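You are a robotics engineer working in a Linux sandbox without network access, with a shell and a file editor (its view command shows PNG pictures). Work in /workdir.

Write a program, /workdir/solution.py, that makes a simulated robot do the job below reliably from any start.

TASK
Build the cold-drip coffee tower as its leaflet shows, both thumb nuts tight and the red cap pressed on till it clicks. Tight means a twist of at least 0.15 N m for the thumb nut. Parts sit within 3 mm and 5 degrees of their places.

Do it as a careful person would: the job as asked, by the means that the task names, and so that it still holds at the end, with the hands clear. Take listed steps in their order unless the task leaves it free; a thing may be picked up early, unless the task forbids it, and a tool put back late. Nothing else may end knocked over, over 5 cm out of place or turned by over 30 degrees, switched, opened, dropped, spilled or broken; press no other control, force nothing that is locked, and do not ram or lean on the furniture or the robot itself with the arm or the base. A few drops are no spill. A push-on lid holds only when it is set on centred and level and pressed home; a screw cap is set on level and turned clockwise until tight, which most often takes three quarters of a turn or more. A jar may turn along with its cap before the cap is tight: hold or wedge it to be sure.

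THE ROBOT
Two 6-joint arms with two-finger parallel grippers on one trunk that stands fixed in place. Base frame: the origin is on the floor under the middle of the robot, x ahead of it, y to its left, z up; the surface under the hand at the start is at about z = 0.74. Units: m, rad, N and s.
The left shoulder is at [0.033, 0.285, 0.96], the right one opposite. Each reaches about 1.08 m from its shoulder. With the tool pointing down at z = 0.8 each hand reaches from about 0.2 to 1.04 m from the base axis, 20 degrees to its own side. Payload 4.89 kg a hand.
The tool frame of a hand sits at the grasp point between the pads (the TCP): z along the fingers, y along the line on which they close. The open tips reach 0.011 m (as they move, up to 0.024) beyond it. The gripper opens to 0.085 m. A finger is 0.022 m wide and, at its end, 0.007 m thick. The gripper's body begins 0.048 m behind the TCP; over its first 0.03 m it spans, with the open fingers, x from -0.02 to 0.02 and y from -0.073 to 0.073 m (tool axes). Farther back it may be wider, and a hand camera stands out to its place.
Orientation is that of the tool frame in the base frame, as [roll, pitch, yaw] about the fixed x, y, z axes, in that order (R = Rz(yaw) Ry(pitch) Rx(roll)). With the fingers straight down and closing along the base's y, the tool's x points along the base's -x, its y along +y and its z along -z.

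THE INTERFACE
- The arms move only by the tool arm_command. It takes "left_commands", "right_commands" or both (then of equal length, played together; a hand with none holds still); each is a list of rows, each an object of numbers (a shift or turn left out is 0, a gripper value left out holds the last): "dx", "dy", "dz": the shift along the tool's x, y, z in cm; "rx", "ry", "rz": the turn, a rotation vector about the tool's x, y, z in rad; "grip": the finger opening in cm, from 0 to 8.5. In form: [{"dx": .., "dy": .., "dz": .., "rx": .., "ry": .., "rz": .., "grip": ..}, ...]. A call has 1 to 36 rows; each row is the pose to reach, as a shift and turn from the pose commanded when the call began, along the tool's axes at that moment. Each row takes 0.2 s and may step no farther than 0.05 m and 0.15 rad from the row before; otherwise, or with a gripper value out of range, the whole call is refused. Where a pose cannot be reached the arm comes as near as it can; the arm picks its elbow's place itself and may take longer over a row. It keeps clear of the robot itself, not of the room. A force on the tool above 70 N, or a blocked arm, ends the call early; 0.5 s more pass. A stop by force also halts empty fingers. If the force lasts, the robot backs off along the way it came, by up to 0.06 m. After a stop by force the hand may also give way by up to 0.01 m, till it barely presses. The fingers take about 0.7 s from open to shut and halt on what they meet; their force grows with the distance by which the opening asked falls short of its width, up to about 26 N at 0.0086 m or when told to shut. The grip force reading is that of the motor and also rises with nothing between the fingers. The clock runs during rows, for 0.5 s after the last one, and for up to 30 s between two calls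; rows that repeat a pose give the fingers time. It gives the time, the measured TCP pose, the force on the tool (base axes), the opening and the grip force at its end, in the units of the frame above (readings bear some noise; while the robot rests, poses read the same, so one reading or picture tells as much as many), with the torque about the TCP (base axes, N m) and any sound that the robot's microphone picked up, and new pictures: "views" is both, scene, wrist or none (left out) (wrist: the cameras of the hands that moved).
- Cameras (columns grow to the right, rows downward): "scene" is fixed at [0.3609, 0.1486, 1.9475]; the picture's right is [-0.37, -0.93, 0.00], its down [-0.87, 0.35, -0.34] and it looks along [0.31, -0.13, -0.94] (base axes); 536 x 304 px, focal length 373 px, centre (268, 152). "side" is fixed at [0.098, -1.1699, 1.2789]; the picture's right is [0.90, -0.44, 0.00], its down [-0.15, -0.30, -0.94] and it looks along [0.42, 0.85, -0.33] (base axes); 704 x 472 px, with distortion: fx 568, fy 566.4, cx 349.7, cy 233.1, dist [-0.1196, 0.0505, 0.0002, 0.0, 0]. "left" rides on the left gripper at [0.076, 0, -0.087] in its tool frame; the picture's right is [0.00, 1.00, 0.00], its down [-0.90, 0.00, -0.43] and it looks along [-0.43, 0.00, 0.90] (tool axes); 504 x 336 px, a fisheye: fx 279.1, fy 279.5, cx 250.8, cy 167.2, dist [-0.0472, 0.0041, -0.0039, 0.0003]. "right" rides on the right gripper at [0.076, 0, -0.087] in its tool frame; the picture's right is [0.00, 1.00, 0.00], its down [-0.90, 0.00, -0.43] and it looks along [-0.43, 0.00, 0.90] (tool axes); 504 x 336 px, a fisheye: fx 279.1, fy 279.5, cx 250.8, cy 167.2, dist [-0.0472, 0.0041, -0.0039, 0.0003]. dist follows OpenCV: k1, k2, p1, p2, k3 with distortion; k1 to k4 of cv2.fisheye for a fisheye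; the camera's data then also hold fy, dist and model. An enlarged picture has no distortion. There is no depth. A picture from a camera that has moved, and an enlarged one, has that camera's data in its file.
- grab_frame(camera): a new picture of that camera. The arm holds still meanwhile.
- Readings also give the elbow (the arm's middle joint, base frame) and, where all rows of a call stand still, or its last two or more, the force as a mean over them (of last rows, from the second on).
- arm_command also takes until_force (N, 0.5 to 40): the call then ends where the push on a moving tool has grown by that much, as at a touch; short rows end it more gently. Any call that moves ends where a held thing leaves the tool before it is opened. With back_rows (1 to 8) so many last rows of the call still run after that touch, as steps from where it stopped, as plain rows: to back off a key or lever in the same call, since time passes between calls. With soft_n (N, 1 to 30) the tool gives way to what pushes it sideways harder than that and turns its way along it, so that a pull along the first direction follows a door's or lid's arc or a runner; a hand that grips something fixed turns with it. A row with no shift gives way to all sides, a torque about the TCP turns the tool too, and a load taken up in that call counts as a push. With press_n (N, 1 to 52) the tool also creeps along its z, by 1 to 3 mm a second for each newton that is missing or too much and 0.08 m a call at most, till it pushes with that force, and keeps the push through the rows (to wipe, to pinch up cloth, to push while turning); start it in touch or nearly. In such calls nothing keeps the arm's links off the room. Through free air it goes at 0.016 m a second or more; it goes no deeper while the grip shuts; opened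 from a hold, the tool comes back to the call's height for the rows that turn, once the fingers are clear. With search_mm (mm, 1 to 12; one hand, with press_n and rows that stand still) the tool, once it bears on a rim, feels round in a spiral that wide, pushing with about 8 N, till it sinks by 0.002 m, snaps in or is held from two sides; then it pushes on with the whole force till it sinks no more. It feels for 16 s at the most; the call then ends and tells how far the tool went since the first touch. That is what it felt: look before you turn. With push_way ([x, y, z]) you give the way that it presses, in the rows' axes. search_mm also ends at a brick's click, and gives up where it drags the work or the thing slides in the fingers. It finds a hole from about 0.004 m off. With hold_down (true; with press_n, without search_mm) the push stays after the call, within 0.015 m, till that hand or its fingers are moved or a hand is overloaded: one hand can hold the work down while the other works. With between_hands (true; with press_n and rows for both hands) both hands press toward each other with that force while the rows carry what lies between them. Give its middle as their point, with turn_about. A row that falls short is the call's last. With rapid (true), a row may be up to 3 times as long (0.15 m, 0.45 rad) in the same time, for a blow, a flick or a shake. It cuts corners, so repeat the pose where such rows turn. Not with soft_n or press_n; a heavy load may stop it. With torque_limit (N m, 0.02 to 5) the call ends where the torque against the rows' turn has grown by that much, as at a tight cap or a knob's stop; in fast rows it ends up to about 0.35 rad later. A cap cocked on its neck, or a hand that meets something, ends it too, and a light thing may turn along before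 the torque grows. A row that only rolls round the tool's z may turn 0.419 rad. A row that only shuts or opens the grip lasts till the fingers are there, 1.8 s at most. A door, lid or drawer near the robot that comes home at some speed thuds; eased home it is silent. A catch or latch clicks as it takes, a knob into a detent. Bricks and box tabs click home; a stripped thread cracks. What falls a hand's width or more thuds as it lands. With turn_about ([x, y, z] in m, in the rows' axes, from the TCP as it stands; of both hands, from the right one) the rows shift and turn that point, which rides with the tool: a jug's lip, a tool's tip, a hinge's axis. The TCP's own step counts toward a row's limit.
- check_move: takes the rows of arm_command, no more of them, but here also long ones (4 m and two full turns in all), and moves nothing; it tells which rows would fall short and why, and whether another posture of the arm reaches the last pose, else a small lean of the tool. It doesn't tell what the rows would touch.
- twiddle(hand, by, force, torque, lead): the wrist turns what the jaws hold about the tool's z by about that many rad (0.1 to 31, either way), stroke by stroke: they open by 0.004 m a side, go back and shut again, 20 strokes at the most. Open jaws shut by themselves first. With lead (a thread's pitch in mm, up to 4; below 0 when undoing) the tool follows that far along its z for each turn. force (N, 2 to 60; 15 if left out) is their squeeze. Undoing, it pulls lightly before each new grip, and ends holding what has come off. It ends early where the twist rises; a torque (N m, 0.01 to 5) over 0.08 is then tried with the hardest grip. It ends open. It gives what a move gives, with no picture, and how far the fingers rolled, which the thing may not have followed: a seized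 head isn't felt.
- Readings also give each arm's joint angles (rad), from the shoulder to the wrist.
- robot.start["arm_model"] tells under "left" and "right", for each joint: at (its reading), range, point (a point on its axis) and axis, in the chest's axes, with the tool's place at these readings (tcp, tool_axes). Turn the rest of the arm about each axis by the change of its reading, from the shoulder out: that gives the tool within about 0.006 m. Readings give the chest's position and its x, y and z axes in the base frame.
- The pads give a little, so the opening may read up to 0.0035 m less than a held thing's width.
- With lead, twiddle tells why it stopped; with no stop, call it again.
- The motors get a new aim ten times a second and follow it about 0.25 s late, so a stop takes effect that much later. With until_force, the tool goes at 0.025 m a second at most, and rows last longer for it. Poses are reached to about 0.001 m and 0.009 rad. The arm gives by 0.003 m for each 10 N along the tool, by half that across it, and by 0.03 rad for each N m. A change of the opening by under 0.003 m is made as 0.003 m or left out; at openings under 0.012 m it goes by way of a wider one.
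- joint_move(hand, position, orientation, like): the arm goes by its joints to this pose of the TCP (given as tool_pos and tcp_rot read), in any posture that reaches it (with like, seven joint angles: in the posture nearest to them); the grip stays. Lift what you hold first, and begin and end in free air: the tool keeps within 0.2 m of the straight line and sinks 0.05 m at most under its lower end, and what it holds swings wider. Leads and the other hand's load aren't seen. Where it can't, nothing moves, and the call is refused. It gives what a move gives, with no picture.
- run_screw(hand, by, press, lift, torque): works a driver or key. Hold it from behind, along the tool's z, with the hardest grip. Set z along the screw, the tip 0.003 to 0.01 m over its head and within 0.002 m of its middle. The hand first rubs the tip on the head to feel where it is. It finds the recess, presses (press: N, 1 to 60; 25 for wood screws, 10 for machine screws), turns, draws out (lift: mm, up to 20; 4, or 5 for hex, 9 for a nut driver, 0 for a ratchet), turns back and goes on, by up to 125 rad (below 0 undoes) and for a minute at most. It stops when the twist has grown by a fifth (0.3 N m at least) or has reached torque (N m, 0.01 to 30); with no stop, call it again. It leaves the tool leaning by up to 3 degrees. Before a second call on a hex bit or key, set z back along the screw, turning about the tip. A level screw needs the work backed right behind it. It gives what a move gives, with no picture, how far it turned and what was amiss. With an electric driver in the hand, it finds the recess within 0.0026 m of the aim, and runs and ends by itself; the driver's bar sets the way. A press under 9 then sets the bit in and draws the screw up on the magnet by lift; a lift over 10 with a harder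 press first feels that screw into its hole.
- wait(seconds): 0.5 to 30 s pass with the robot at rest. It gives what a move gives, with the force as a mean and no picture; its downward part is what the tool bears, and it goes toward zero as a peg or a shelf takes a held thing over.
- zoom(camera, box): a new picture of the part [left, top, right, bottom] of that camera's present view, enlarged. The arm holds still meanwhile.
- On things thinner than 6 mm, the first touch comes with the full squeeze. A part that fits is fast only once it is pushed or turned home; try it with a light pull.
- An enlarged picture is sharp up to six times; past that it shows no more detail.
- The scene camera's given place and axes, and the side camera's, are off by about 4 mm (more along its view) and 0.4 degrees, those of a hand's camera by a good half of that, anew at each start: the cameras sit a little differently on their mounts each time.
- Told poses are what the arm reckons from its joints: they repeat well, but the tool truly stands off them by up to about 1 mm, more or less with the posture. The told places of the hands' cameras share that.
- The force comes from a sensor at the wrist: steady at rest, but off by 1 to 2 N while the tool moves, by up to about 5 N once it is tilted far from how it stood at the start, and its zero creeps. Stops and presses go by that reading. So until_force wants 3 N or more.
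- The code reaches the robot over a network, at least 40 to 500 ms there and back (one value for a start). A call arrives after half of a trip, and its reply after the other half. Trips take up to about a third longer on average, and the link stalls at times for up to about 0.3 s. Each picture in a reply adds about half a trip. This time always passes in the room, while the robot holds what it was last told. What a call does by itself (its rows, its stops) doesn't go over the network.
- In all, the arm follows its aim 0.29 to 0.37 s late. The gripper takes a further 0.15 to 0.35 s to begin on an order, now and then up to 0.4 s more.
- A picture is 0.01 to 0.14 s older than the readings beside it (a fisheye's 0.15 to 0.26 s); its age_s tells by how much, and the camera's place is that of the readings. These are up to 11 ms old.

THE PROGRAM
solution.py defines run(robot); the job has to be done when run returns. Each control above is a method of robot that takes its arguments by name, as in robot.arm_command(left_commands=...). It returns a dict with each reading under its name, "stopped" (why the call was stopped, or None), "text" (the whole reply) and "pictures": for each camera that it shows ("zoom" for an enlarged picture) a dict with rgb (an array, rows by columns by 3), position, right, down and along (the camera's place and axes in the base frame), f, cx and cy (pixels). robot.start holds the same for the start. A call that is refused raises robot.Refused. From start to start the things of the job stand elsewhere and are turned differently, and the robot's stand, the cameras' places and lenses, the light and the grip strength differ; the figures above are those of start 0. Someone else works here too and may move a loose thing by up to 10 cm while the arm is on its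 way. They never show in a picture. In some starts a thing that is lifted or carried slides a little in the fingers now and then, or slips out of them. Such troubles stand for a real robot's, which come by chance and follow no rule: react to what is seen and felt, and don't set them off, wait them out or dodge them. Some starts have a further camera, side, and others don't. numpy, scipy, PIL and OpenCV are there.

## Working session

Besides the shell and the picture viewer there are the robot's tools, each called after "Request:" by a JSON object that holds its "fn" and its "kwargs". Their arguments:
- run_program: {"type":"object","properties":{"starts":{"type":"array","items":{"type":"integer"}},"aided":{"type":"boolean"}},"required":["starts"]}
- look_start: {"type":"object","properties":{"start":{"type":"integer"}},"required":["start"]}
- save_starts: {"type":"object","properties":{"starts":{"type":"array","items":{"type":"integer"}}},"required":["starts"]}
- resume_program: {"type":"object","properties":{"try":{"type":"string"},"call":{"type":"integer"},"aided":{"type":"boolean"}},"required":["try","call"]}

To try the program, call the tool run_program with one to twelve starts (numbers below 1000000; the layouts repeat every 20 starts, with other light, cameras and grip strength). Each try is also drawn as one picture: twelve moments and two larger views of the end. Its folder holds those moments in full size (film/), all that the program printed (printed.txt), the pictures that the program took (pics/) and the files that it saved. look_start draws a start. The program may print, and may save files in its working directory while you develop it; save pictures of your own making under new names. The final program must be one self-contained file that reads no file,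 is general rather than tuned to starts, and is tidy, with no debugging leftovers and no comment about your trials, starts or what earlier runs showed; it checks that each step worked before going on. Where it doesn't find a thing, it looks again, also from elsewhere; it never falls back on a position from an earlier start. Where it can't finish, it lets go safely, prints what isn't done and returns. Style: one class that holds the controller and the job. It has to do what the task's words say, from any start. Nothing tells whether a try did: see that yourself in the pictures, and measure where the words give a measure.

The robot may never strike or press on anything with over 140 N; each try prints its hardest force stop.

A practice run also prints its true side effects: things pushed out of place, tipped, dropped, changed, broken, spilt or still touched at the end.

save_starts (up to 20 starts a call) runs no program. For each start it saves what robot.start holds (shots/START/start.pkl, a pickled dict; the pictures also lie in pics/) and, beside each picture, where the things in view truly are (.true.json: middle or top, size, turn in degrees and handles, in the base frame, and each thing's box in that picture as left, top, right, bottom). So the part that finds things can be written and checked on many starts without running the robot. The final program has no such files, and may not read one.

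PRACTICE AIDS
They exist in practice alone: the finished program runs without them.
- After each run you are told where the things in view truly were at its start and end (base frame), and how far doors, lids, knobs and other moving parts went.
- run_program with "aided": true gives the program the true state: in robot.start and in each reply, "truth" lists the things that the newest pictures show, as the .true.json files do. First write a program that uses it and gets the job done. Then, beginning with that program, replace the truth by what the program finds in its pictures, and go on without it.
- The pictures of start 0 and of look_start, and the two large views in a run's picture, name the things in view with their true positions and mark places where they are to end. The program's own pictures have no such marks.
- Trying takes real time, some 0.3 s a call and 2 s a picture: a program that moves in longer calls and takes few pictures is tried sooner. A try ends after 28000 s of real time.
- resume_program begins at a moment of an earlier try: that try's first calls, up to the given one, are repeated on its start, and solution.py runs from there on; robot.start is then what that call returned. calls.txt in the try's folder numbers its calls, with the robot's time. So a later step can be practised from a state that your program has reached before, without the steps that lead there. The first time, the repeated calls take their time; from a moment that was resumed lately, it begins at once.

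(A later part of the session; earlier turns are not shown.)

Request:
{"fn": "run_program", "kwargs": {"starts": [61,62,63,64,65,66,67,68], "aided": true}}

```text
start 61: the program ran to its end; ended at 1327 s after 524 calls; force stops 0; side effects: none; picture: runs/026_start61/film.png
truly, at the start (base frame, m): drip tower base middle [0.663, -0.007, 0.763], turned -106.0 degrees; small carafe middle [0.775, 0.387, 0.784], turned -90.0 degrees; drip collar middle [0.56, 0.245, 0.753], turned -90.0 degrees; lower post middle [0.792, -0.238, 0.815], turned -91.0 degrees; upper post middle [0.79, -0.358, 0.805], turned -91.0 degrees; lower post middle [0.791, -0.298, 0.815], turned -91.0 degrees; upper post middle [0.789, -0.418, 0.805], turned -91.0 degrees; dark shelf middle [0.715, -0.423, 0.759], turned 85.0 degrees; pale shelf middle [0.618, -0.32, 0.758], turned -91.0 degrees; amber grounds glass middle [0.778, 0.285, 0.788], turned -90.0 degrees; stone filter middle [0.672, 0.363, 0.773], turned 44.0 degrees; drip spreader middle [0.585, 0.357, 0.754], turned 51.0 degrees; blue water glass middle [0.647, 0.252, 0.795], turned -127.0 degrees; drip valve middle [0.725, 0.22, 0.809], turned -90.0 degrees; tank lid middle [0.606, 0.472, 0.752], turned 142.0 degrees; thumb nut middle [0.556, -0.207, 0.752], turned 27.0 degrees
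truly, at the end (base frame, m): drip tower base middle [0.663, -0.007, 0.763], turned -106.0 degrees; small carafe middle [0.662, -0.007, 0.802], turned -134.0 degrees; drip collar middle [0.661, -0.007, 0.843], turned -121.0 degrees; lower post middle [0.683, 0.064, 0.833], turned 164.0 degrees; upper post middle [0.643, -0.078, 0.943], turned -108.0 degrees; lower post middle [0.643, -0.078, 0.833], turned -107.0 degrees; upper post middle [0.683, 0.064, 0.943], turned -17.0 degrees; dark shelf middle [0.663, -0.007, 0.876], turned -106.0 degrees; pale shelf middle [0.663, -0.007, 0.988], turned 74.0 degrees; amber grounds glass middle [0.663, -0.007, 0.904], turned -121.0 degrees; stone filter middle [0.663, -0.007, 0.915], turned 14.0 degrees; drip spreader middle [0.662, -0.006, 0.951], turned 5.0 degrees; blue water glass middle [0.663, -0.006, 1.023], turned -142.0 degrees; drip valve middle [0.662, -0.006, 1.035], turned 0.0 degrees; tank lid middle [0.663, -0.006, 1.076], turned 153.0 degrees; thumb nut middle [0.683, 0.064, 1.002], turned -20.0 degrees
steps 18 real 2133 MB 334

start 62: the program ran to its end; ended at 1120 s after 528 calls; force stops 0; side effects: none; picture: runs/026_start62/film.png
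truly, at the start (base frame, m): drip tower base middle [0.63, 0.096, 0.763], turned -90.0 degrees; small carafe middle [0.762, 0.511, 0.784], turned -57.0 degrees; drip collar middle [0.56, 0.345, 0.753], turned -90.0 degrees; lower post middle [0.79, -0.13, 0.815], turned -90.0 degrees; upper post middle [0.79, -0.25, 0.805], turned -90.0 degrees; lower post middle [0.79, -0.19, 0.815], turned -90.0 degrees; upper post middle [0.79, -0.31, 0.805], turned -90.0 degrees; dark shelf middle [0.71, -0.215, 0.758], turned -90.0 degrees; pale shelf middle [0.618, -0.215, 0.758], turned -90.0 degrees; amber grounds glass middle [0.778, 0.385, 0.788], turned -90.0 degrees; stone filter middle [0.675, 0.487, 0.773], turned -90.0 degrees; drip spreader middle [0.569, 0.507, 0.754], turned 128.0 degrees; blue water glass middle [0.68, 0.397, 0.795], turned -90.0 degrees; drip valve middle [0.725, 0.32, 0.809], turned -90.0 degrees; tank lid middle [0.585, 0.415, 0.753], turned -90.0 degrees; thumb nut middle [0.536, -0.124, 0.752], turned -44.0 degrees
truly, at the end (base frame, m): drip tower base middle [0.63, 0.096, 0.763], turned -90.0 degrees; small carafe middle [0.629, 0.095, 0.802], turned -87.0 degrees; drip collar middle [0.629, 0.095, 0.843], turned -136.0 degrees; lower post middle [0.631, 0.17, 0.833], turned 180.0 degrees; upper post middle [0.63, 0.17, 0.943], turned 87.0 degrees; lower post middle [0.63, 0.022, 0.833], turned -93.0 degrees; upper post middle [0.63, 0.022, 0.943], turned -94.0 degrees; dark shelf middle [0.63, 0.095, 0.876], turned -91.0 degrees; pale shelf middle [0.631, 0.097, 0.988], turned -90.0 degrees; amber grounds glass middle [0.63, 0.095, 0.904], turned -120.0 degrees; stone filter middle [0.631, 0.096, 0.915], turned -136.0 degrees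; drip spreader middle [0.631, 0.095, 0.951], turned 84.0 degrees; blue water glass middle [0.631, 0.097, 1.023], turned -120.0 degrees; drip valve middle [0.63, 0.097, 1.035], turned -105.0 degrees; tank lid middle [0.63, 0.097, 1.076], turned -119.0 degrees; thumb nut middle [0.63, 0.022, 1.002], turned -50.0 degrees
steps 18 real 1955 MB 338

start 63: the program ran to its end; ended at 1250 s after 525 calls; force stops 0; side effects: none; picture: runs/026_start63/film.png
truly, at the start (base frame, m): drip tower base middle [0.779, 0.003, 0.763], turned -85.0 degrees; small carafe middle [0.892, 0.391, 0.784], turned -96.0 degrees; drip collar middle [0.697, 0.26, 0.753], turned -90.0 degrees; lower post middle [0.89, -0.23, 0.815], turned -90.0 degrees; upper post middle [0.89, -0.35, 0.805], turned -90.0 degrees; lower post middle [0.89, -0.29, 0.815], turned -90.0 degrees; upper post middle [0.89, -0.41, 0.805], turned -90.0 degrees; dark shelf middle [0.81, -0.315, 0.758], turned -90.0 degrees; pale shelf middle [0.718, -0.315, 0.758], turned -90.0 degrees; amber grounds glass middle [0.94, 0.272, 0.788], turned -73.0 degrees; stone filter middle [0.797, 0.435, 0.773], turned -47.0 degrees; drip spreader middle [0.713, 0.402, 0.754], turned -90.0 degrees; blue water glass middle [0.817, 0.311, 0.795], turned -90.0 degrees; drip valve middle [0.862, 0.234, 0.809], turned -90.0 degrees; tank lid middle [0.722, 0.33, 0.753], turned -90.0 degrees; thumb nut middle [0.634, -0.23, 0.752], turned 28.0 degrees
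truly, at the end (base frame, m): drip tower base middle [0.719, 0.004, 0.763], turned -80.0 degrees; small carafe middle [0.718, 0.004, 0.802], turned -117.0 degrees; drip collar middle [0.718, 0.004, 0.843], turned -141.0 degrees; lower post middle [0.732, -0.069, 0.833], turned -82.0 degrees; upper post middle [0.732, -0.068, 0.943], turned -82.0 degrees; lower post middle [0.706, 0.077, 0.833], turned -172.0 degrees; upper post middle [0.706, 0.077, 0.943], turned 97.0 degrees; dark shelf middle [0.719, 0.004, 0.876], turned -80.0 degrees; pale shelf middle [0.719, 0.005, 0.988], turned 101.0 degrees; amber grounds glass middle [0.719, 0.004, 0.904], turned -167.0 degrees; stone filter middle [0.719, 0.005, 0.915], turned -67.0 degrees; drip spreader middle [0.719, 0.005, 0.951], turned -171.0 degrees; blue water glass middle [0.719, 0.004, 1.023], turned -50.0 degrees; drip valve middle [0.719, 0.004, 1.035], turned -35.0 degrees; tank lid middle [0.719, 0.004, 1.076], turned 145.0 degrees; thumb nut middle [0.706, 0.077, 1.002], turned -45.0 degrees
steps 18 real 2041 MB 341

start 64: the program ran to its end; ended at 1549 s after 680 calls; force stops 0; side effects: none; picture: runs/026_start64/film.png
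truly, at the start (base frame, m): drip tower base middle [0.803, 0.131, 0.763], turned -111.0 degrees; small carafe middle [0.875, 0.487, 0.784], turned -90.0 degrees; drip collar middle [0.66, 0.345, 0.753], turned -90.0 degrees; lower post middle [0.89, -0.13, 0.815], turned -90.0 degrees; upper post middle [0.89, -0.25, 0.805], turned -90.0 degrees; lower post middle [0.89, -0.19, 0.815], turned -90.0 degrees; upper post middle [0.89, -0.31, 0.805], turned -90.0 degrees; dark shelf middle [0.81, -0.356, 0.758], turned -103.0 degrees; pale shelf middle [0.718, -0.215, 0.758], turned -90.0 degrees; amber grounds glass middle [0.878, 0.385, 0.788], turned -90.0 degrees; stone filter middle [0.775, 0.487, 0.773], turned -90.0 degrees; drip spreader middle [0.675, 0.487, 0.754], turned -90.0 degrees; blue water glass middle [0.705, 0.568, 0.791], turned -159.0 degrees; drip valve middle [0.825, 0.32, 0.809], turned -90.0 degrees; tank lid middle [0.734, 0.362, 0.753], turned -101.0 degrees; thumb nut middle [0.835, -0.14, 0.752], turned -162.0 degrees
truly, at the end (base frame, m): drip tower base middle [0.691, 0.054, 0.763], turned -110.0 degrees; small carafe middle [0.691, 0.054, 0.802], turned -121.0 degrees; drip collar middle [0.69, 0.053, 0.843], turned -110.0 degrees; lower post middle [0.665, -0.016, 0.833], turned -23.0 degrees; upper post middle [0.665, -0.016, 0.943], turned -116.0 degrees; lower post middle [0.717, 0.123, 0.833], turned -22.0 degrees; upper post middle [0.717, 0.123, 0.943], turned 156.0 degrees; dark shelf middle [0.691, 0.054, 0.876], turned -110.0 degrees; pale shelf middle [0.692, 0.054, 0.988], turned -110.0 degrees; amber grounds glass middle [0.69, 0.053, 0.904], turned -110.0 degrees; stone filter middle [0.69, 0.053, 0.915], turned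 -126.0 degrees; drip spreader middle [0.691, 0.053, 0.951], turned -140.0 degrees; blue water glass middle [0.691, 0.054, 1.023], turned 148.0 degrees; drip valve middle [0.691, 0.054, 1.035], turned -4.0 degrees; tank lid middle [0.691, 0.054, 1.076], turned -77.0 degrees; thumb nut middle [0.717, 0.123, 1.002], turned -148.0 degrees
steps 18 real 2448 MB 583 [carafe:slipped out of the finger@85] [nut:slipped out of the fingers@398] [valve:slipped out of the fingers@575]

start 65: the program ran to its end; ended at 1398 s after 616 calls; force stops 0; side effects: none; picture: runs/026_start65/film.png
truly, at the start (base frame, m): drip tower base middle [0.815, 0.19, 0.763], turned -55.0 degrees; small carafe middle [0.872, 0.545, 0.784], turned -88.0 degrees; drip collar middle [0.66, 0.397, 0.753], turned -88.0 degrees; lower post middle [0.89, -0.08, 0.815], turned -90.0 degrees; upper post middle [0.89, -0.2, 0.805], turned -90.0 degrees; lower post middle [0.89, -0.14, 0.815], turned -90.0 degrees; upper post middle [0.89, -0.26, 0.805], turned -90.0 degrees; dark shelf middle [0.827, -0.201, 0.758], turned -84.0 degrees; pale shelf middle [0.718, -0.165, 0.758], turned -90.0 degrees; amber grounds glass middle [0.843, 0.621, 0.784], turned -97.0 degrees; stone filter middle [0.751, 0.551, 0.773], turned 28.0 degrees; drip spreader middle [0.672, 0.54, 0.754], turned -88.0 degrees; blue water glass middle [0.757, 0.411, 0.795], turned -86.0 degrees; drip valve middle [0.826, 0.377, 0.809], turned -88.0 degrees; tank lid middle [0.684, 0.468, 0.753], turned -88.0 degrees; thumb nut middle [0.648, -0.085, 0.752], turned -90.0 degrees
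truly, at the end (base frame, m): drip tower base middle [0.702, 0.101, 0.763], turned -62.0 degrees; small carafe middle [0.703, 0.102, 0.802], turned -93.0 degrees; drip collar middle [0.702, 0.102, 0.843], turned -136.0 degrees; lower post middle [0.737, 0.036, 0.833], turned -63.0 degrees; upper post middle [0.737, 0.036, 0.943], turned -154.0 degrees; lower post middle [0.667, 0.167, 0.833], turned -63.0 degrees; upper post middle [0.667, 0.166, 0.943], turned -64.0 degrees; dark shelf middle [0.702, 0.101, 0.876], turned 118.0 degrees; pale shelf middle [0.701, 0.102, 0.988], turned -62.0 degrees; amber grounds glass middle [0.702, 0.102, 0.904], turned -144.0 degrees; stone filter middle [0.702, 0.102, 0.915], turned -4.0 degrees; drip spreader middle [0.701, 0.103, 0.951], turned -164.0 degrees; blue water glass middle [0.701, 0.102, 1.023], turned -118.0 degrees; drip valve middle [0.701, 0.102, 1.035], turned -15.0 degrees; tank lid middle [0.701, 0.102, 1.076], turned -103.0 degrees; thumb nut middle [0.667, 0.166, 1.002], turned 15.0 degrees
steps 18 real 2253 MB 340 follow_tower@1/73 [carafe:slipped out of the finger@100] [upper post:slipped out of the fi@351]

start 66: the program ran to its end; ended at 1352 s after 637 calls; force stops 0; side effects: none; picture: runs/026_start66/film.png
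truly, at the start (base frame, m): drip tower base middle [0.737, 0.075, 0.763], turned -87.0 degrees; small carafe middle [0.816, 0.492, 0.784], turned 15.0 degrees; drip collar middle [0.605, 0.321, 0.753], turned -86.0 degrees; lower post middle [0.84, -0.18, 0.815], turned -90.0 degrees; upper post middle [0.84, -0.3, 0.805], turned -90.0 degrees; lower post middle [0.84, -0.24, 0.815], turned -90.0 degrees; upper post middle [0.84, -0.36, 0.805], turned -90.0 degrees; dark shelf middle [0.621, -0.231, 0.759], turned 176.0 degrees; pale shelf middle [0.876, -0.423, 0.753], turned 2.0 degrees; amber grounds glass middle [0.82, 0.376, 0.788], turned -86.0 degrees; stone filter middle [0.737, 0.457, 0.773], turned -101.0 degrees; drip spreader middle [0.599, 0.491, 0.754], turned -63.0 degrees; blue water glass middle [0.721, 0.381, 0.795], turned -86.0 degrees; drip valve middle [0.772, 0.308, 0.809], turned -86.0 degrees; tank lid middle [0.625, 0.393, 0.753], turned -86.0 degrees; thumb nut middle [0.574, -0.153, 0.752], turned -125.0 degrees
truly, at the end (base frame, m): drip tower base middle [0.688, 0.046, 0.763], turned -85.0 degrees; small carafe middle [0.688, 0.045, 0.802], turned -25.0 degrees; drip collar middle [0.688, 0.044, 0.843], turned -155.0 degrees; lower post middle [0.681, 0.12, 0.833], turned -176.0 degrees; upper post middle [0.695, -0.028, 0.943], turned -87.0 degrees; lower post middle [0.695, -0.028, 0.833], turned -86.0 degrees; upper post middle [0.681, 0.12, 0.943], turned -88.0 degrees; dark shelf middle [0.688, 0.046, 0.876], turned -85.0 degrees; pale shelf middle [0.688, 0.045, 0.988], turned 96.0 degrees; amber grounds glass middle [0.689, 0.045, 0.904], turned -111.0 degrees; stone filter middle [0.689, 0.045, 0.915], turned -170.0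 degrees; drip spreader middle [0.689, 0.045, 0.951], turned -103.0 degrees; blue water glass middle [0.689, 0.044, 1.023], turned -126.0 degrees; drip valve middle [0.689, 0.044, 1.035], turned 10.0 degrees; tank lid middle [0.689, 0.044, 1.076], turned -81.0 degrees; thumb nut middle [0.681, 0.12, 1.002], turned -45.0 degrees
steps 18 real 2151 MB 332 [dark shelf:slipped out of the fi@185] [lid:slipped out of the fingers@523] [lid:slipped out of the fingers@557]

start 67: the program ran to its end; ended at 1363 s after 623 calls; force stops 0; side effects: none; picture: runs/026_start67/film.png
truly, at the start (base frame, m): drip tower base middle [0.606, 0.023, 0.763], turned -102.0 degrees; small carafe middle [0.699, 0.451, 0.784], turned -99.0 degrees; drip collar middle [0.51, 0.295, 0.753], turned -90.0 degrees; lower post middle [0.74, -0.18, 0.815], turned -90.0 degrees; upper post middle [0.74, -0.3, 0.805], turned -90.0 degrees; lower post middle [0.74, -0.24, 0.815], turned -90.0 degrees; upper post middle [0.74, -0.36, 0.805], turned -90.0 degrees; dark shelf middle [0.68, -0.447, 0.746], turned 7.0 degrees; pale shelf middle [0.568, -0.265, 0.758], turned -90.0 degrees; amber grounds glass middle [0.763, 0.358, 0.788], turned -6.0 degrees; stone filter middle [0.625, 0.437, 0.773], turned -90.0 degrees; drip spreader middle [0.494, 0.47, 0.755], turned -23.0 degrees; blue water glass middle [0.67, 0.359, 0.795], turned 69.0 degrees; drip valve middle [0.675, 0.27, 0.809], turned -90.0 degrees; tank lid middle [0.535, 0.365, 0.753], turned -90.0 degrees; thumb nut middle [0.498, -0.185, 0.752], turned -90.0 degrees
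truly, at the end (base frame, m): drip tower base middle [0.606, 0.023, 0.763], turned -102.0 degrees; small carafe middle [0.606, 0.023, 0.802], turned -140.0 degrees; drip collar middle [0.605, 0.022, 0.843], turned -147.0 degrees; lower post middle [0.622, 0.095, 0.833], turned 167.0 degrees; upper post middle [0.592, -0.05, 0.943], turned -102.0 degrees; lower post middle [0.592, -0.05, 0.833], turned -102.0 degrees; upper post middle [0.621, 0.095, 0.943], turned -15.0 degrees; dark shelf middle [0.606, 0.022, 0.876], turned 78.0 degrees; pale shelf middle [0.607, 0.023, 0.988], turned -101.0 degrees; amber grounds glass middle [0.607, 0.021, 0.904], turned -33.0 degrees; stone filter middle [0.606, 0.02, 0.915], turned -147.0 degrees; drip spreader middle [0.607, 0.02, 0.951], turned -80.0 degrees; blue water glass middle [0.607, 0.023, 1.023], turned 42.0 degrees; drip valve middle [0.607, 0.023, 1.035], turned -70.0 degrees; tank lid middle [0.607, 0.022, 1.076], turned -131.0 degrees; thumb nut middle [0.621, 0.095, 1.002], turned -99.0 degrees
steps 18 real 2206 MB 336 [dark shelf:is not where it was s@159] [nut:slipped out of the fingers@358] [nut:slipped out of the fingers@392]

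start 68: the program ran to its end; ended at 1271 s after 528 calls; force stops 0; side effects: none; picture: runs/026_start68/film.png
truly, at the start (base frame, m): drip tower base middle [0.665, 0.098, 0.763], turned -56.0 degrees; small carafe middle [0.786, 0.446, 0.784], turned -176.0 degrees; drip collar middle [0.56, 0.345, 0.753], turned -90.0 degrees; lower post middle [0.79, -0.13, 0.815], turned -90.0 degrees; upper post middle [0.79, -0.25, 0.805], turned -90.0 degrees; lower post middle [0.79, -0.19, 0.815], turned -90.0 degrees; upper post middle [0.79, -0.31, 0.805], turned -90.0 degrees; dark shelf middle [0.71, -0.215, 0.758], turned -90.0 degrees; pale shelf middle [0.637, -0.21, 0.758], turned 88.0 degrees; amber grounds glass middle [0.811, 0.35, 0.788], turned -165.0 degrees; stone filter middle [0.675, 0.487, 0.773], turned -90.0 degrees; drip spreader middle [0.575, 0.573, 0.753], turned 3.0 degrees; blue water glass middle [0.658, 0.574, 0.791], turned -66.0 degrees; drip valve middle [0.725, 0.32, 0.809], turned -90.0 degrees; tank lid middle [0.553, 0.467, 0.753], turned 21.0 degrees; thumb nut middle [0.548, -0.135, 0.752], turned -90.0 degrees
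truly, at the end (base frame, m): drip tower base middle [0.665, 0.098, 0.763], turned -56.0 degrees; small carafe middle [0.665, 0.098, 0.802], turned 157.0 degrees; drip collar middle [0.664, 0.098, 0.843], turned -101.0 degrees; lower post middle [0.624, 0.159, 0.833], turned -148.0 degrees; upper post middle [0.624, 0.159, 0.943], turned -58.0 degrees; lower post middle [0.706, 0.036, 0.833], turned -57.0 degrees; upper post middle [0.706, 0.037, 0.943], turned -148.0 degrees; dark shelf middle [0.665, 0.097, 0.876], turned 124.0 degrees; pale shelf middle [0.666, 0.098, 0.988], turned -56.0 degrees; amber grounds glass middle [0.665, 0.097, 0.904], turned -177.0 degrees; stone filter middle [0.666, 0.097, 0.915], turned -117.0 degrees; drip spreader middle [0.665, 0.097, 0.951], turned -39.0 degrees; blue water glass middle [0.665, 0.099, 1.023], turned -107.0 degrees; drip valve middle [0.665, 0.099, 1.035], turned -56.0 degrees; tank lid middle [0.665, 0.099, 1.076], turned -5.0 degrees; thumb nut middle [0.706, 0.037, 1.002], turned -156.0 degrees
steps 18 real 2115 MB 339
```

View /workdir/runs/026_start64/film.png

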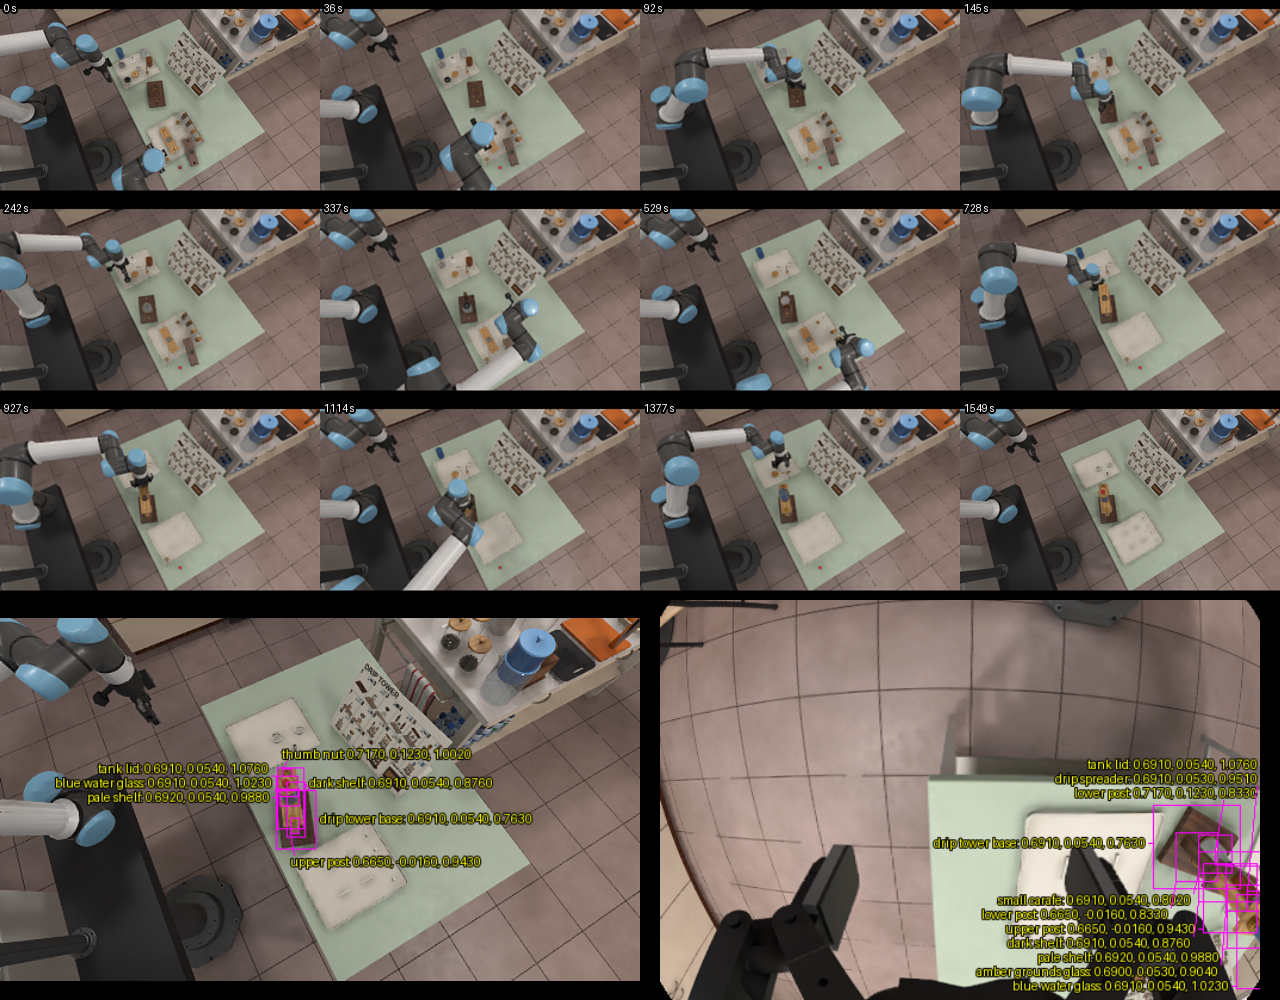

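```bash
cd /workdir; ls runs/026_start64 | grep -v "^ov_\|^state_"; for r in runs/026_*; do echo $r; grep -h "CALL twiddle\|heard" $r/log.txt | grep -v TEXT | grep "twiddle\|snap\|click\|crack" | cut -c1-200 | sed 's/{[^}]*}//' ; done | cut -c1-190 | head -70
```

```text
calls.txt
film
film.png
fits.pkl
log.txt
pics
printed.txt
solution.py
runs/026_start61
 337   710  CALL twiddle  stopped= None (683.6 63.5 1033.6 t179.2) F [0.5 0.  0.2] T [0.01, 0.08, 0.0] w 38.1 
 339   770  CALL twiddle  stopped= None (683.1 64.7 1022.8 t179.6) F [-0.1  0.  -0.2] T [0.0, 0.0, -0.02] w 38.1 
 368   870  CALL twiddle  stopped= the twist at the wrist rose to the torque asked for (683.7 63.5 1027.9 t179.8) F [ 0.2 -0.2  0. ] T [0.02, 
 392   971  CALL twiddle  stopped= None (643.9 -78.6 1034.2 t179.3) F [0.2 0.1 0.1] T [-0.03, 0.03, -0.02] w 36.1 
 394  1029  CALL twiddle  stopped= None (642.2 -77.7 1024.2 t179.3) F [ 0.7 -0.4 -0.2] T [0.04, 0.09, -0.01] w 36.4 
 415  1108  CALL twiddle  stopped= the twist at the wrist rose to the torque asked for (643.0 -78.0 1026.1 t179.7) F [ 0.  -0.4 -0.3] T [0.04,
 518  1315  CALL arm_command  stopped= None (661.6 -6.0 1128.3 t179.6) F [ 0.5 -0.7 20.6] T [0.09, 0.01, 
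runs/026_start62
 349   603  CALL twiddle  stopped= None (630.1 168.7 1031.1 t178.7) F [ 0.2 -0.3  0. ] T [0.05, 0.03, 0.01] w 38.4 
 351   658  CALL twiddle  stopped= None (630.6 168.2 1022.3 t179.0) F [-0.1 -0.7 -0.2] T [0.09, -0.01, 0.01] w 36.5 
 372   731  CALL twiddle  stopped= the twist at the wrist rose to the torque asked for (629.8 169.2 1027.3 t179.8) F [ 0.2 -0.6 -0.3] T [0.1, 
 396   818  CALL twiddle  stopped= None (631.5 22.5 1029.4 t178.5) F [ 0.1 -0.7  0.2] T [0.11, 0.02, 0.01] w 38.0 
 398   874  CALL twiddle  stopped= None (630.1 22.0 1025.0 t179.0) F [ 0.  -0.4  0.3] T [0.07, 0.01, -0.01] w 38.8 
 419   946  CALL twiddle  stopped= the twist at the wrist rose to the torque asked for (631.0 22.3 1026.0 t179.9) F [ 0.1 -0.5  0.5] T [0.08, 
 522  1110  CALL arm_command  stopped= None (630.1 96.6 1128.5 t179.0) F [-0.2 -0.3 34.3] T [0.11, 0.01, 0
runs/026_start63
 347   691  CALL twiddle  stopped= None (706.5 75.3 1033.6 t178.3) F [ 0.2 -0.5  0.1] T [0.06, 0.01, -0.01] w 36.4 
 349   746  CALL twiddle  stopped= None (706.5 77.6 1023.3 t179.2) F [-0.3 -0.5  0.4] T [0.06, -0.08, 0.0] w 38.9 
 370   824  CALL twiddle  stopped= the twist at the wrist rose to the torque asked for (705.6 77.9 1025.9 t179.7) F [-1.  -0.5  0.7] T [0.07, 
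 395   919  CALL twiddle  stopped= None (733.9 -67.7 1034.6 t179.6) F [-0.5 -0.1  0.7] T [0.01, -0.11, -0.01] w 38.4 
 397   976  CALL twiddle  stopped= None (731.9 -69.0 1023.8 t178.9) F [-0.9  0.  -0.2] T [-0.01, -0.15, 0.0] w 36.4 
 418  1054  CALL twiddle  stopped= the twist at the wrist rose to the torque asked for (731.5 -68.3 1026.4 t179.8) F [-0.3  0.1  0. ] T [0.0, 
 514  1229  CALL arm_command  stopped= stopped in row 6 (right hand): TOUCH (717.3 0.3 1119.3 t165.1) F [-0.4  0.4 -0.5] T [0.07, -0.11, -0.04] w 21.6 ['heard: snap']
runs/026_start64
 441   869  CALL twiddle  stopped= None (717.8 122.3 1029.9 t179.2) F [ 0.8  1.  -1. ] T [-0.15, 0.12, -0.02] w 37.6 
 443   926  CALL twiddle  stopped= None (717.6 123.7 1023.6 t179.3) F [ 0.8  1.7 -1.6] T [-0.26, 0.09, 0.0] w 37.6 
 471  1021  CALL twiddle  stopped= the twist at the wrist rose to the torque asked for (717.4 124.3 1025.8 t179.7) F [ 0.6  0.4 -0.5] T [-0.12,
 496  1114  CALL twiddle  stopped= None (665.4 -14.1 1034.4 t178.9) F [-0.8 -0.5 -0.1] T [0.05, -0.1, -0.03] w 37.6 
 498  1174  CALL twiddle  stopped= None (664.8 -14.2 1024.2 t180.0) F [-0.7 -0.3 -0.3] T [0.08, -0.06, -0.03] w 38.4 
 526  1268  CALL twiddle  stopped= the twist at the wrist rose to the torque asked for (668.0 -14.4 1025.7 t180.0) F [-0.6  0.  -0.4] T [0.02,
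 674  1539  CALL arm_command  stopped= None (688.5 58.6 1130.5 t166.0) F [ 0.5  1.9 33.8] T [-0.09, -0.14,
runs/026_start65
 440   844  CALL twiddle  stopped= None (667.0 166.1 1032.4 t178.7) F [-0.4  1.4  0. ] T [-0.19, -0.04, 0.0] w 37.2 
 442   901  CALL twiddle  stopped= None (667.4 167.0 1024.4 t179.8) F [ 0.   0.3 -0.8] T [-0.04, 0.02, -0.02] w 38.4 
 463   976  CALL twiddle  stopped= the twist at the wrist rose to the torque asked for (667.6 167.5 1027.1 t179.9) F [ 0.   1.2 -0.2] T [-0.17
 487  1073  CALL twiddle  stopped= None (737.8 35.2 1033.2 t177.9) F [-0.5  0.1 -0.6] T [-0.01, -0.04, -0.02] w 37.2 
 489  1130  CALL twiddle  stopped= None (736.8 36.6 1023.8 t179.9) F [ 0.1  1.2 -0.1] T [-0.16, 0.03, -0.01] w 38.4 
 510  1206  CALL twiddle  stopped= the twist at the wrist rose to the torque asked for (737.2 37.1 1026.8 t179.4) F [ 0.7  0.9 -0.3] T [-0.11,
 611  1388  CALL arm_command  stopped= None (699.8 105.6 1130.4 t165.1) F [ 0.7  2.1 35.1] T [-0.28, 0.15, 0
runs/026_start66
 390   700  CALL twiddle  stopped= None (680.5 121.6 1034.9 t179.3) F [ 0.4 -0.5  0. ] T [0.07, 0.06, -0.02] w 38.5 
 392   757  CALL twiddle  stopped= None (681.8 121.6 1022.5 t179.8) F [ 0.4 -0.5 -0.3] T [0.06, 0.04, -0.03] w 38.0 
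 413   832  CALL twiddle  stopped= the twist at the wrist rose to the torque asked for (681.7 122.3 1026.7 t179.8) F [ 0.6 -0.3 -0.3] T [0.03,
 437   923  CALL twiddle  stopped= None (696.6 -27.7 1034.2 t179.3) F [ 0.4 -0.1  0.1] T [0.01, 0.05, -0.02] w 35.9 
 439   981  CALL twiddle  stopped= None (693.6 -27.3 1023.2 t179.1) F [0.5 0.  0.4] T [-0.01, 0.07, -0.03] w 35.9 
 460  1053  CALL twiddle  stopped= the twist at the wrist rose to the torque asked for (695.9 -28.0 1026.1 t179.9) F [0.2 0.1 0.1] T [-0.01, 0
 631  1342  CALL arm_command  stopped= None (689.2 50.1 1131.2 t165.2) F [ 0.4  0.6 34.8] T [-0.06, 0.06, 0.0
runs/026_start67
 436   800  CALL twiddle  stopped= None (622.5 95.5 1033.9 t179.1) F [0.6 0.8 0. ] T [-0.12, 0.06, 0.04] w 36.0 
 438   859  CALL twiddle  stopped= None (621.9 95.5 1022.8 t179.0) F [ 0.1  0.7 -0.1] T [-0.1, 0.0, 0.03] w 38.0 
 467   952  CALL twiddle  stopped= the twist at the wrist rose to the torque asked for (620.3 95.2 1025.3 t179.9) F [0.5 0.6 0.1] T [-0.08, 0.
 491  1046  CALL twiddle  stopped= None (591.9 -48.7 1033.4 t179.7) F [0.  0.6 0.3] T [-0.09, -0.01, 0.02] w 38.0 
 493  1106  CALL twiddle  stopped= None (591.7 -49.7 1022.4 t179.9) F [-0.2  1.   0.4] T [-0.17, -0.07, 0.01] w 38.4 
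 514  1181  CALL twiddle  stopped= the twist at the wrist rose to the torque asked for (592.1 -49.3 1026.3 t179.6) F [-0.1  1.1  0.2] T [-0.14
 612  1343  CALL arm_command  stopped= stopped in row 6 (right hand): TOUCH (608.0 23.7 1121.9 t179.1) F [-0.4  1.   1. ] T [-0.12, 0.03, 0.02] w 21.6 ['heard: snap']
runs/026_start68
 335   660  CALL twiddle  stopped= None (626.4 159.5 1029.7 t178.9) F [ 0.4 -0.4  0.2] T [0.06, 0.07, 0.01] w 37.1 
 338   721  CALL twiddle  stopped= None (625.7 158.7 1023.7 t179.0) F [ 0.6  0.  -0.1] T [0.0, 0.08, 0.0] w 38.4 
 366   818  CALL twiddle  stopped= the twist at the wrist rose to the torque asked for (625.6 159.7 1026.5 t179.7) F [0.2 0.3 0.2] T [-0.06, 0
 390   915  CALL twiddle  stopped= None (707.6 36.0 1034.8 t179.2) F [0.8 0.1 0. ] T [-0.03, 0.11, 0.0] w 37.1 
 392   975  CALL twiddle  stopped= None (707.5 36.2 1022.3 t179.2) F [ 0.5 -0.1  0.2] T [0.02, 0.06, 0.0] w 37.1 
 421  1074  CALL twiddle  stopped= the twist at the wrist rose to the torque asked for (706.8 36.6 1026.2 t179.9) F [ 0.5 -0.3  0.1] T [0.02, 
 522  1260  CALL arm_command  stopped= None (665.1 101.6 1130.4 t165.7) F [ 0.1  1.7 20.8] T [-0.26, 0.06,
```

```bash
cd /workdir && cat runs/026_start64/printed.txt | head; head -5 runs/026_start64/calls.txt; grep -n "twiddle" runs/026_start64/calls.txt; tail -22 runs/026_start63/calls.txt | cut -c1-250; ls runs/026_start64/film; for r in runs/026_*; do grep -h "verify" $r/log.txt | awk '{printf "%s ", $0}' | sed 's/ *[0-9]* *[0-9]* *verify -> //g' ; echo; done
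```

```text
steps 18 real 2448 MB 583 [carafe:slipped out of the finger@85] [nut:slipped out of the fingers@398] [valve:slipped out of the fingers@575]
1 1.4 s arm_command
2 3.7 s arm_command
3 5.1 s arm_command
4 7.7 s arm_command
5 11.5 s arm_command
441:441 868.9 s twiddle
443:443 926.5 s twiddle
471:471 1021.0 s twiddle
496:496 1114.2 s twiddle
498:498 1173.7 s twiddle
526:526 1268.2 s twiddle
504 1207.5 s zoom
505 1211.5 s arm_command
506 1215.7 s arm_command
507 1216.0 s zoom
508 1217.8 s arm_command
509 1219.4 s arm_command
510 1219.6 s zoom
511 1223.3 s arm_command
512 1224.7 s arm_command
513 1227.5 s arm_command
514 1229.4 s arm_command
515 1230.9 s arm_command
516 1232.3 s arm_command
517 1233.8 s arm_command
518 1235.4 s arm_command
519 1238.5 s arm_command
520 1240.0 s arm_command
521 1241.6 s arm_command
522 1243.0 s arm_command
523 1243.3 s zoom
524 1248.1 s arm_command
525 1249.6 s arm_command
00_0s.png
01_36s.png
02_92s.png
03_145s.png
04_242s.png
05_337s.png
06_529s.png
07_728s.png
08_927s.png
09_1114s.png
10_1377s.png
11_1549s.png
[-0.4 0.1 -0.7|0.2 -0.1 -105.4][-1.1 -0.2 -0.0|-0.1 -0.2 -105.2][0.3 -0.7 -0.2|-0.0 -0.0 -89.8][0.4 0.1 0.1|0.1 -0.0 -89.9][0.4 0.4 -0.3|0.1 0.1 0.1][-0.1 0.2 0.0|0.1 0.0 -105.5][0.7 -0.9 0.3|0.3 -0.1 -105.1][-0.1 1.0 0.4|0.3 0.8 -104.9][-0.2 -0.3 -0.4|-0.0 0.1 -90.7][0.1 0.1 -0.4|-0.0 0.0 -89.8][0.1 0.1 -0.1|0.0 0.2 0.1][0.0 0.1 0.5|0.3 -0.2 -90.2][-0.1 -0.2 0.6|-0.1 0.1 -60.3][-0.0 0.5 0.0|0.2 0.0 -89.7][-0.9 0.2 0.5|0.1 0.2 15.3][0.4 0.3 1.2|0.1 -0.1 -45.3][0.0 0.2 0.4|0.7 1.2 -164.8]  
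[-0.6 -0.6 -0.5|-0.0 -0.0 -104.8][-1.0 -0.4 0.4|-0.1 -0.1 -104.9][0.4 -0.6 0.1|-0.2 0.0 -90.0][0.8 0.2 0.3|-0.1 0.1 -89.6][-0.2 -0.0 0.3|-0.1 -0.0 -0.1][-0.5 0.6 -0.2|0.0 0.2 -105.3][0.3 0.6 0.2|-0.0 0.0 -105.0][-0.5 -0.1 0.0|-0.7 0.7 -105.2][-0.3 0.1 0.9|-0.4 -0.1 -180.0][-0.1 0.2 0.2|-0.2 0.0 -90.2][0.1 0.0 0.4|0.1 0.2 -0.2][0.2 -0.2 1.8|-0.2 -0.1 -135.0][-0.6 -0.6 1.2|-0.2 -0.2 -60.0][-0.3 0.1 -0.2|0.0 0.1 -105.0][-0.5 1.1 -0.2|-0.0 0.1 -104.8][-0.3 -0.2 0.5|0.0 0.2 -104.9][-0.2 0.3 1.0|0.2 1.4 -164.9]  
[-0.3 -0.2 0.2|0.0 0.1 -120.2][1.0 -0.4 -0.1|-0.0 -0.2 -119.7][-0.2 -0.2 -0.3|-0.0 0.2 -90.5][0.4 0.3 0.0|0.0 0.2 -90.4][-0.2 0.2 -0.5|-0.2 -0.1 0.1][-0.2 0.1 0.3|-0.1 0.2 -74.6][0.8 0.7 0.5|-0.1 0.1 -104.7][-0.2 0.4 0.4|0.3 1.1 -120.2][-0.4 -0.3 -0.7|-0.6 0.0 0.4][0.0 0.4 -0.1|-0.2 0.1 -90.3][-0.1 0.0 -0.5|0.0 -0.2 0.3][0.7 0.1 0.8|-0.1 -0.0 -150.0][-0.7 -0.3 0.4|0.0 0.2 -75.0][-1.1 -0.5 0.6|-0.3 0.2 -60.0][1.3 -0.2 0.7|-0.3 -0.1 29.7][-0.0 -0.4 1.5|-0.1 0.0 135.3][-0.1 -0.1 0.1|-0.6 -1.7 150.3]  
[-0.0 -0.1 -0.3|-0.1 0.0 -90.1][-0.2 -0.9 -0.0|-0.1 0.0 -89.9][-0.7 -0.2 -0.0|-0.1 -0.1 90.1][-0.2 0.5 0.3|-0.0 0.0 -90.1][-0.3 -0.3 0.0|-0.1 0.0 -0.3][-0.2 -0.2 0.0|-0.0 0.0 -89.7][0.3 -0.4 0.6|0.1 -0.1 -90.2][0.4 0.4 -0.1|0.0 0.2 -90.0][0.1 -0.2 -0.6|-0.1 -0.2 90.2][-0.2 0.3 -0.7|-0.1 0.3 -90.5][-0.4 0.0 -0.6|-0.1 -0.3 -0.0][0.1 -0.2 0.5|-0.3 -0.1 -90.0][-1.2 -0.5 0.2|-0.2 0.1 -45.0][-0.4 -0.1 0.3|-0.1 0.0 -90.1][-0.8 0.8 1.6|-0.2 0.2 179.9][-0.6 -0.3 1.3|-0.1 0.1 -45.2][-0.2 -0.0 0.0|-0.5 1.5 -134.8]  
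[0.7 0.5 -0.1|0.2 -0.0 -135.2][-0.2 0.4 -0.2|-0.3 -0.1 -134.6][-0.1 -0.0 0.4|-0.2 0.3 179.7][0.5 0.9 1.3|0.4 -0.1 -179.9][0.6 0.1 -0.0|-0.2 -0.4 -179.9][0.3 -0.1 0.1|0.1 0.0 -135.1][0.1 0.4 0.3|0.1 -0.2 -135.1][-0.1 0.0 -0.2|-0.3 0.3 -135.2][-0.5 0.3 0.2|0.1 -0.2 -179.7][0.2 0.5 -0.2|0.0 -0.2 -178.9][-0.8 -0.1 -0.2|0.1 0.1 -0.3][-0.9 -0.3 0.5|-0.3 -0.3 30.0][-1.6 -0.0 0.2|0.1 -0.2 0.0][-0.1 0.2 0.1|0.1 -0.0 -135.3][0.4 0.3 -0.5|-0.1 -0.0 -45.5][-0.4 -0.6 1.0|0.0 -0.0 -120.1][0.9 0.7 0.1|-0.6 -1.3 150.1]  
[0.2 0.1 0.3|0.2 -0.1 -119.7][-0.3 -0.4 0.7|-0.0 0.1 -120.1][0.2 -0.5 -0.0|0.1 0.2 -89.8][0.1 -0.2 0.3|0.1 0.1 -90.9][0.5 0.4 -0.1|0.1 0.0 -0.1][0.3 -0.1 0.2|0.1 0.0 -120.0][0.3 0.2 0.9|0.1 0.0 -120.2][0.7 -0.1 -0.1|-0.0 0.2 -120.0][0.5 -0.1 0.4|0.4 0.1 -179.7][-0.3 -0.0 -0.2|0.1 0.0 -89.4][0.7 -0.1 -0.5|0.1 -0.1 0.1][-0.3 -1.4 1.6|-0.0 0.4 30.2][-0.5 -0.7 0.6|0.2 0.2 -74.8][0.2 0.2 0.3|0.1 0.1 -120.2][-0.1 -1.5 0.7|-0.1 0.0 0.1][-0.2 0.0 1.2|0.1 0.2 -75.1][-0.3 -0.4 -0.1|0.0 -1.7 164.9]  
[-0.1 -0.1 -0.4|0.0 -0.3 -104.8][-0.2 -0.2 -0.5|-0.1 -0.2 -104.7][-0.7 -0.3 0.2|-0.1 0.0 -90.2][0.1 0.3 0.6|-0.0 -0.0 -90.4][-0.2 0.5 0.1|0.3 -0.3 0.0][0.5 -0.5 -0.2|-0.1 -0.2 -105.1][-0.6 -0.4 0.4|-0.0 -0.2 -104.8][0.3 -0.0 0.0|0.1 0.5 -104.8][0.3 -0.4 0.3|0.0 -0.0 -90.0][0.4 0.2 0.3|0.0 -0.0 -89.9][-0.5 0.1 0.4|0.1 0.0 0.2][0.2 -0.3 1.0|-0.6 -0.1 -45.3][-0.1 -1.5 0.8|-0.2 -0.1 -60.4][-0.0 -0.2 0.2|-0.1 -0.1 -105.1][-0.5 0.9 0.1|-0.0 -0.1 -59.8][-0.3 -0.6 1.2|0.2 -0.2 -105.6][0.5 -0.5 0.3|-0.1 0.6 -74.4]  
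[-0.7 -0.0 -0.1|0.2 -0.1 -135.0][0.0 -0.1 -0.2|0.3 -0.3 -135.1][0.6 -0.2 0.2|-0.1 0.1 -89.7][-0.0 0.6 0.3|-0.1 0.1 -89.7][-0.1 0.0 -0.2|0.1 0.1 -179.8][-0.2 -0.0 -0.0|0.1 -0.0 -135.1][0.6 0.4 0.9|0.3 -0.2 -134.6][-0.6 -0.7 1.2|-0.3 0.4 -134.9][0.3 0.0 0.4|-0.0 -0.2 -0.1][-0.3 -0.3 -0.1|-0.1 0.4 -179.5][-0.8 0.2 0.3|0.0 -0.3 180.0][-0.2 0.2 1.0|-0.3 -0.1 -150.3][-0.5 0.8 0.9|0.3 0.0 -150.0][-0.3 0.3 0.3|0.1 -0.0 -134.9][-0.3 -0.4 0.2|-0.0 -0.1 -90.2][0.1 0.1 1.3|0.1 -0.0 -135.1][0.1 0.5 0.7|-0.5 -2.1 149.8]  
```

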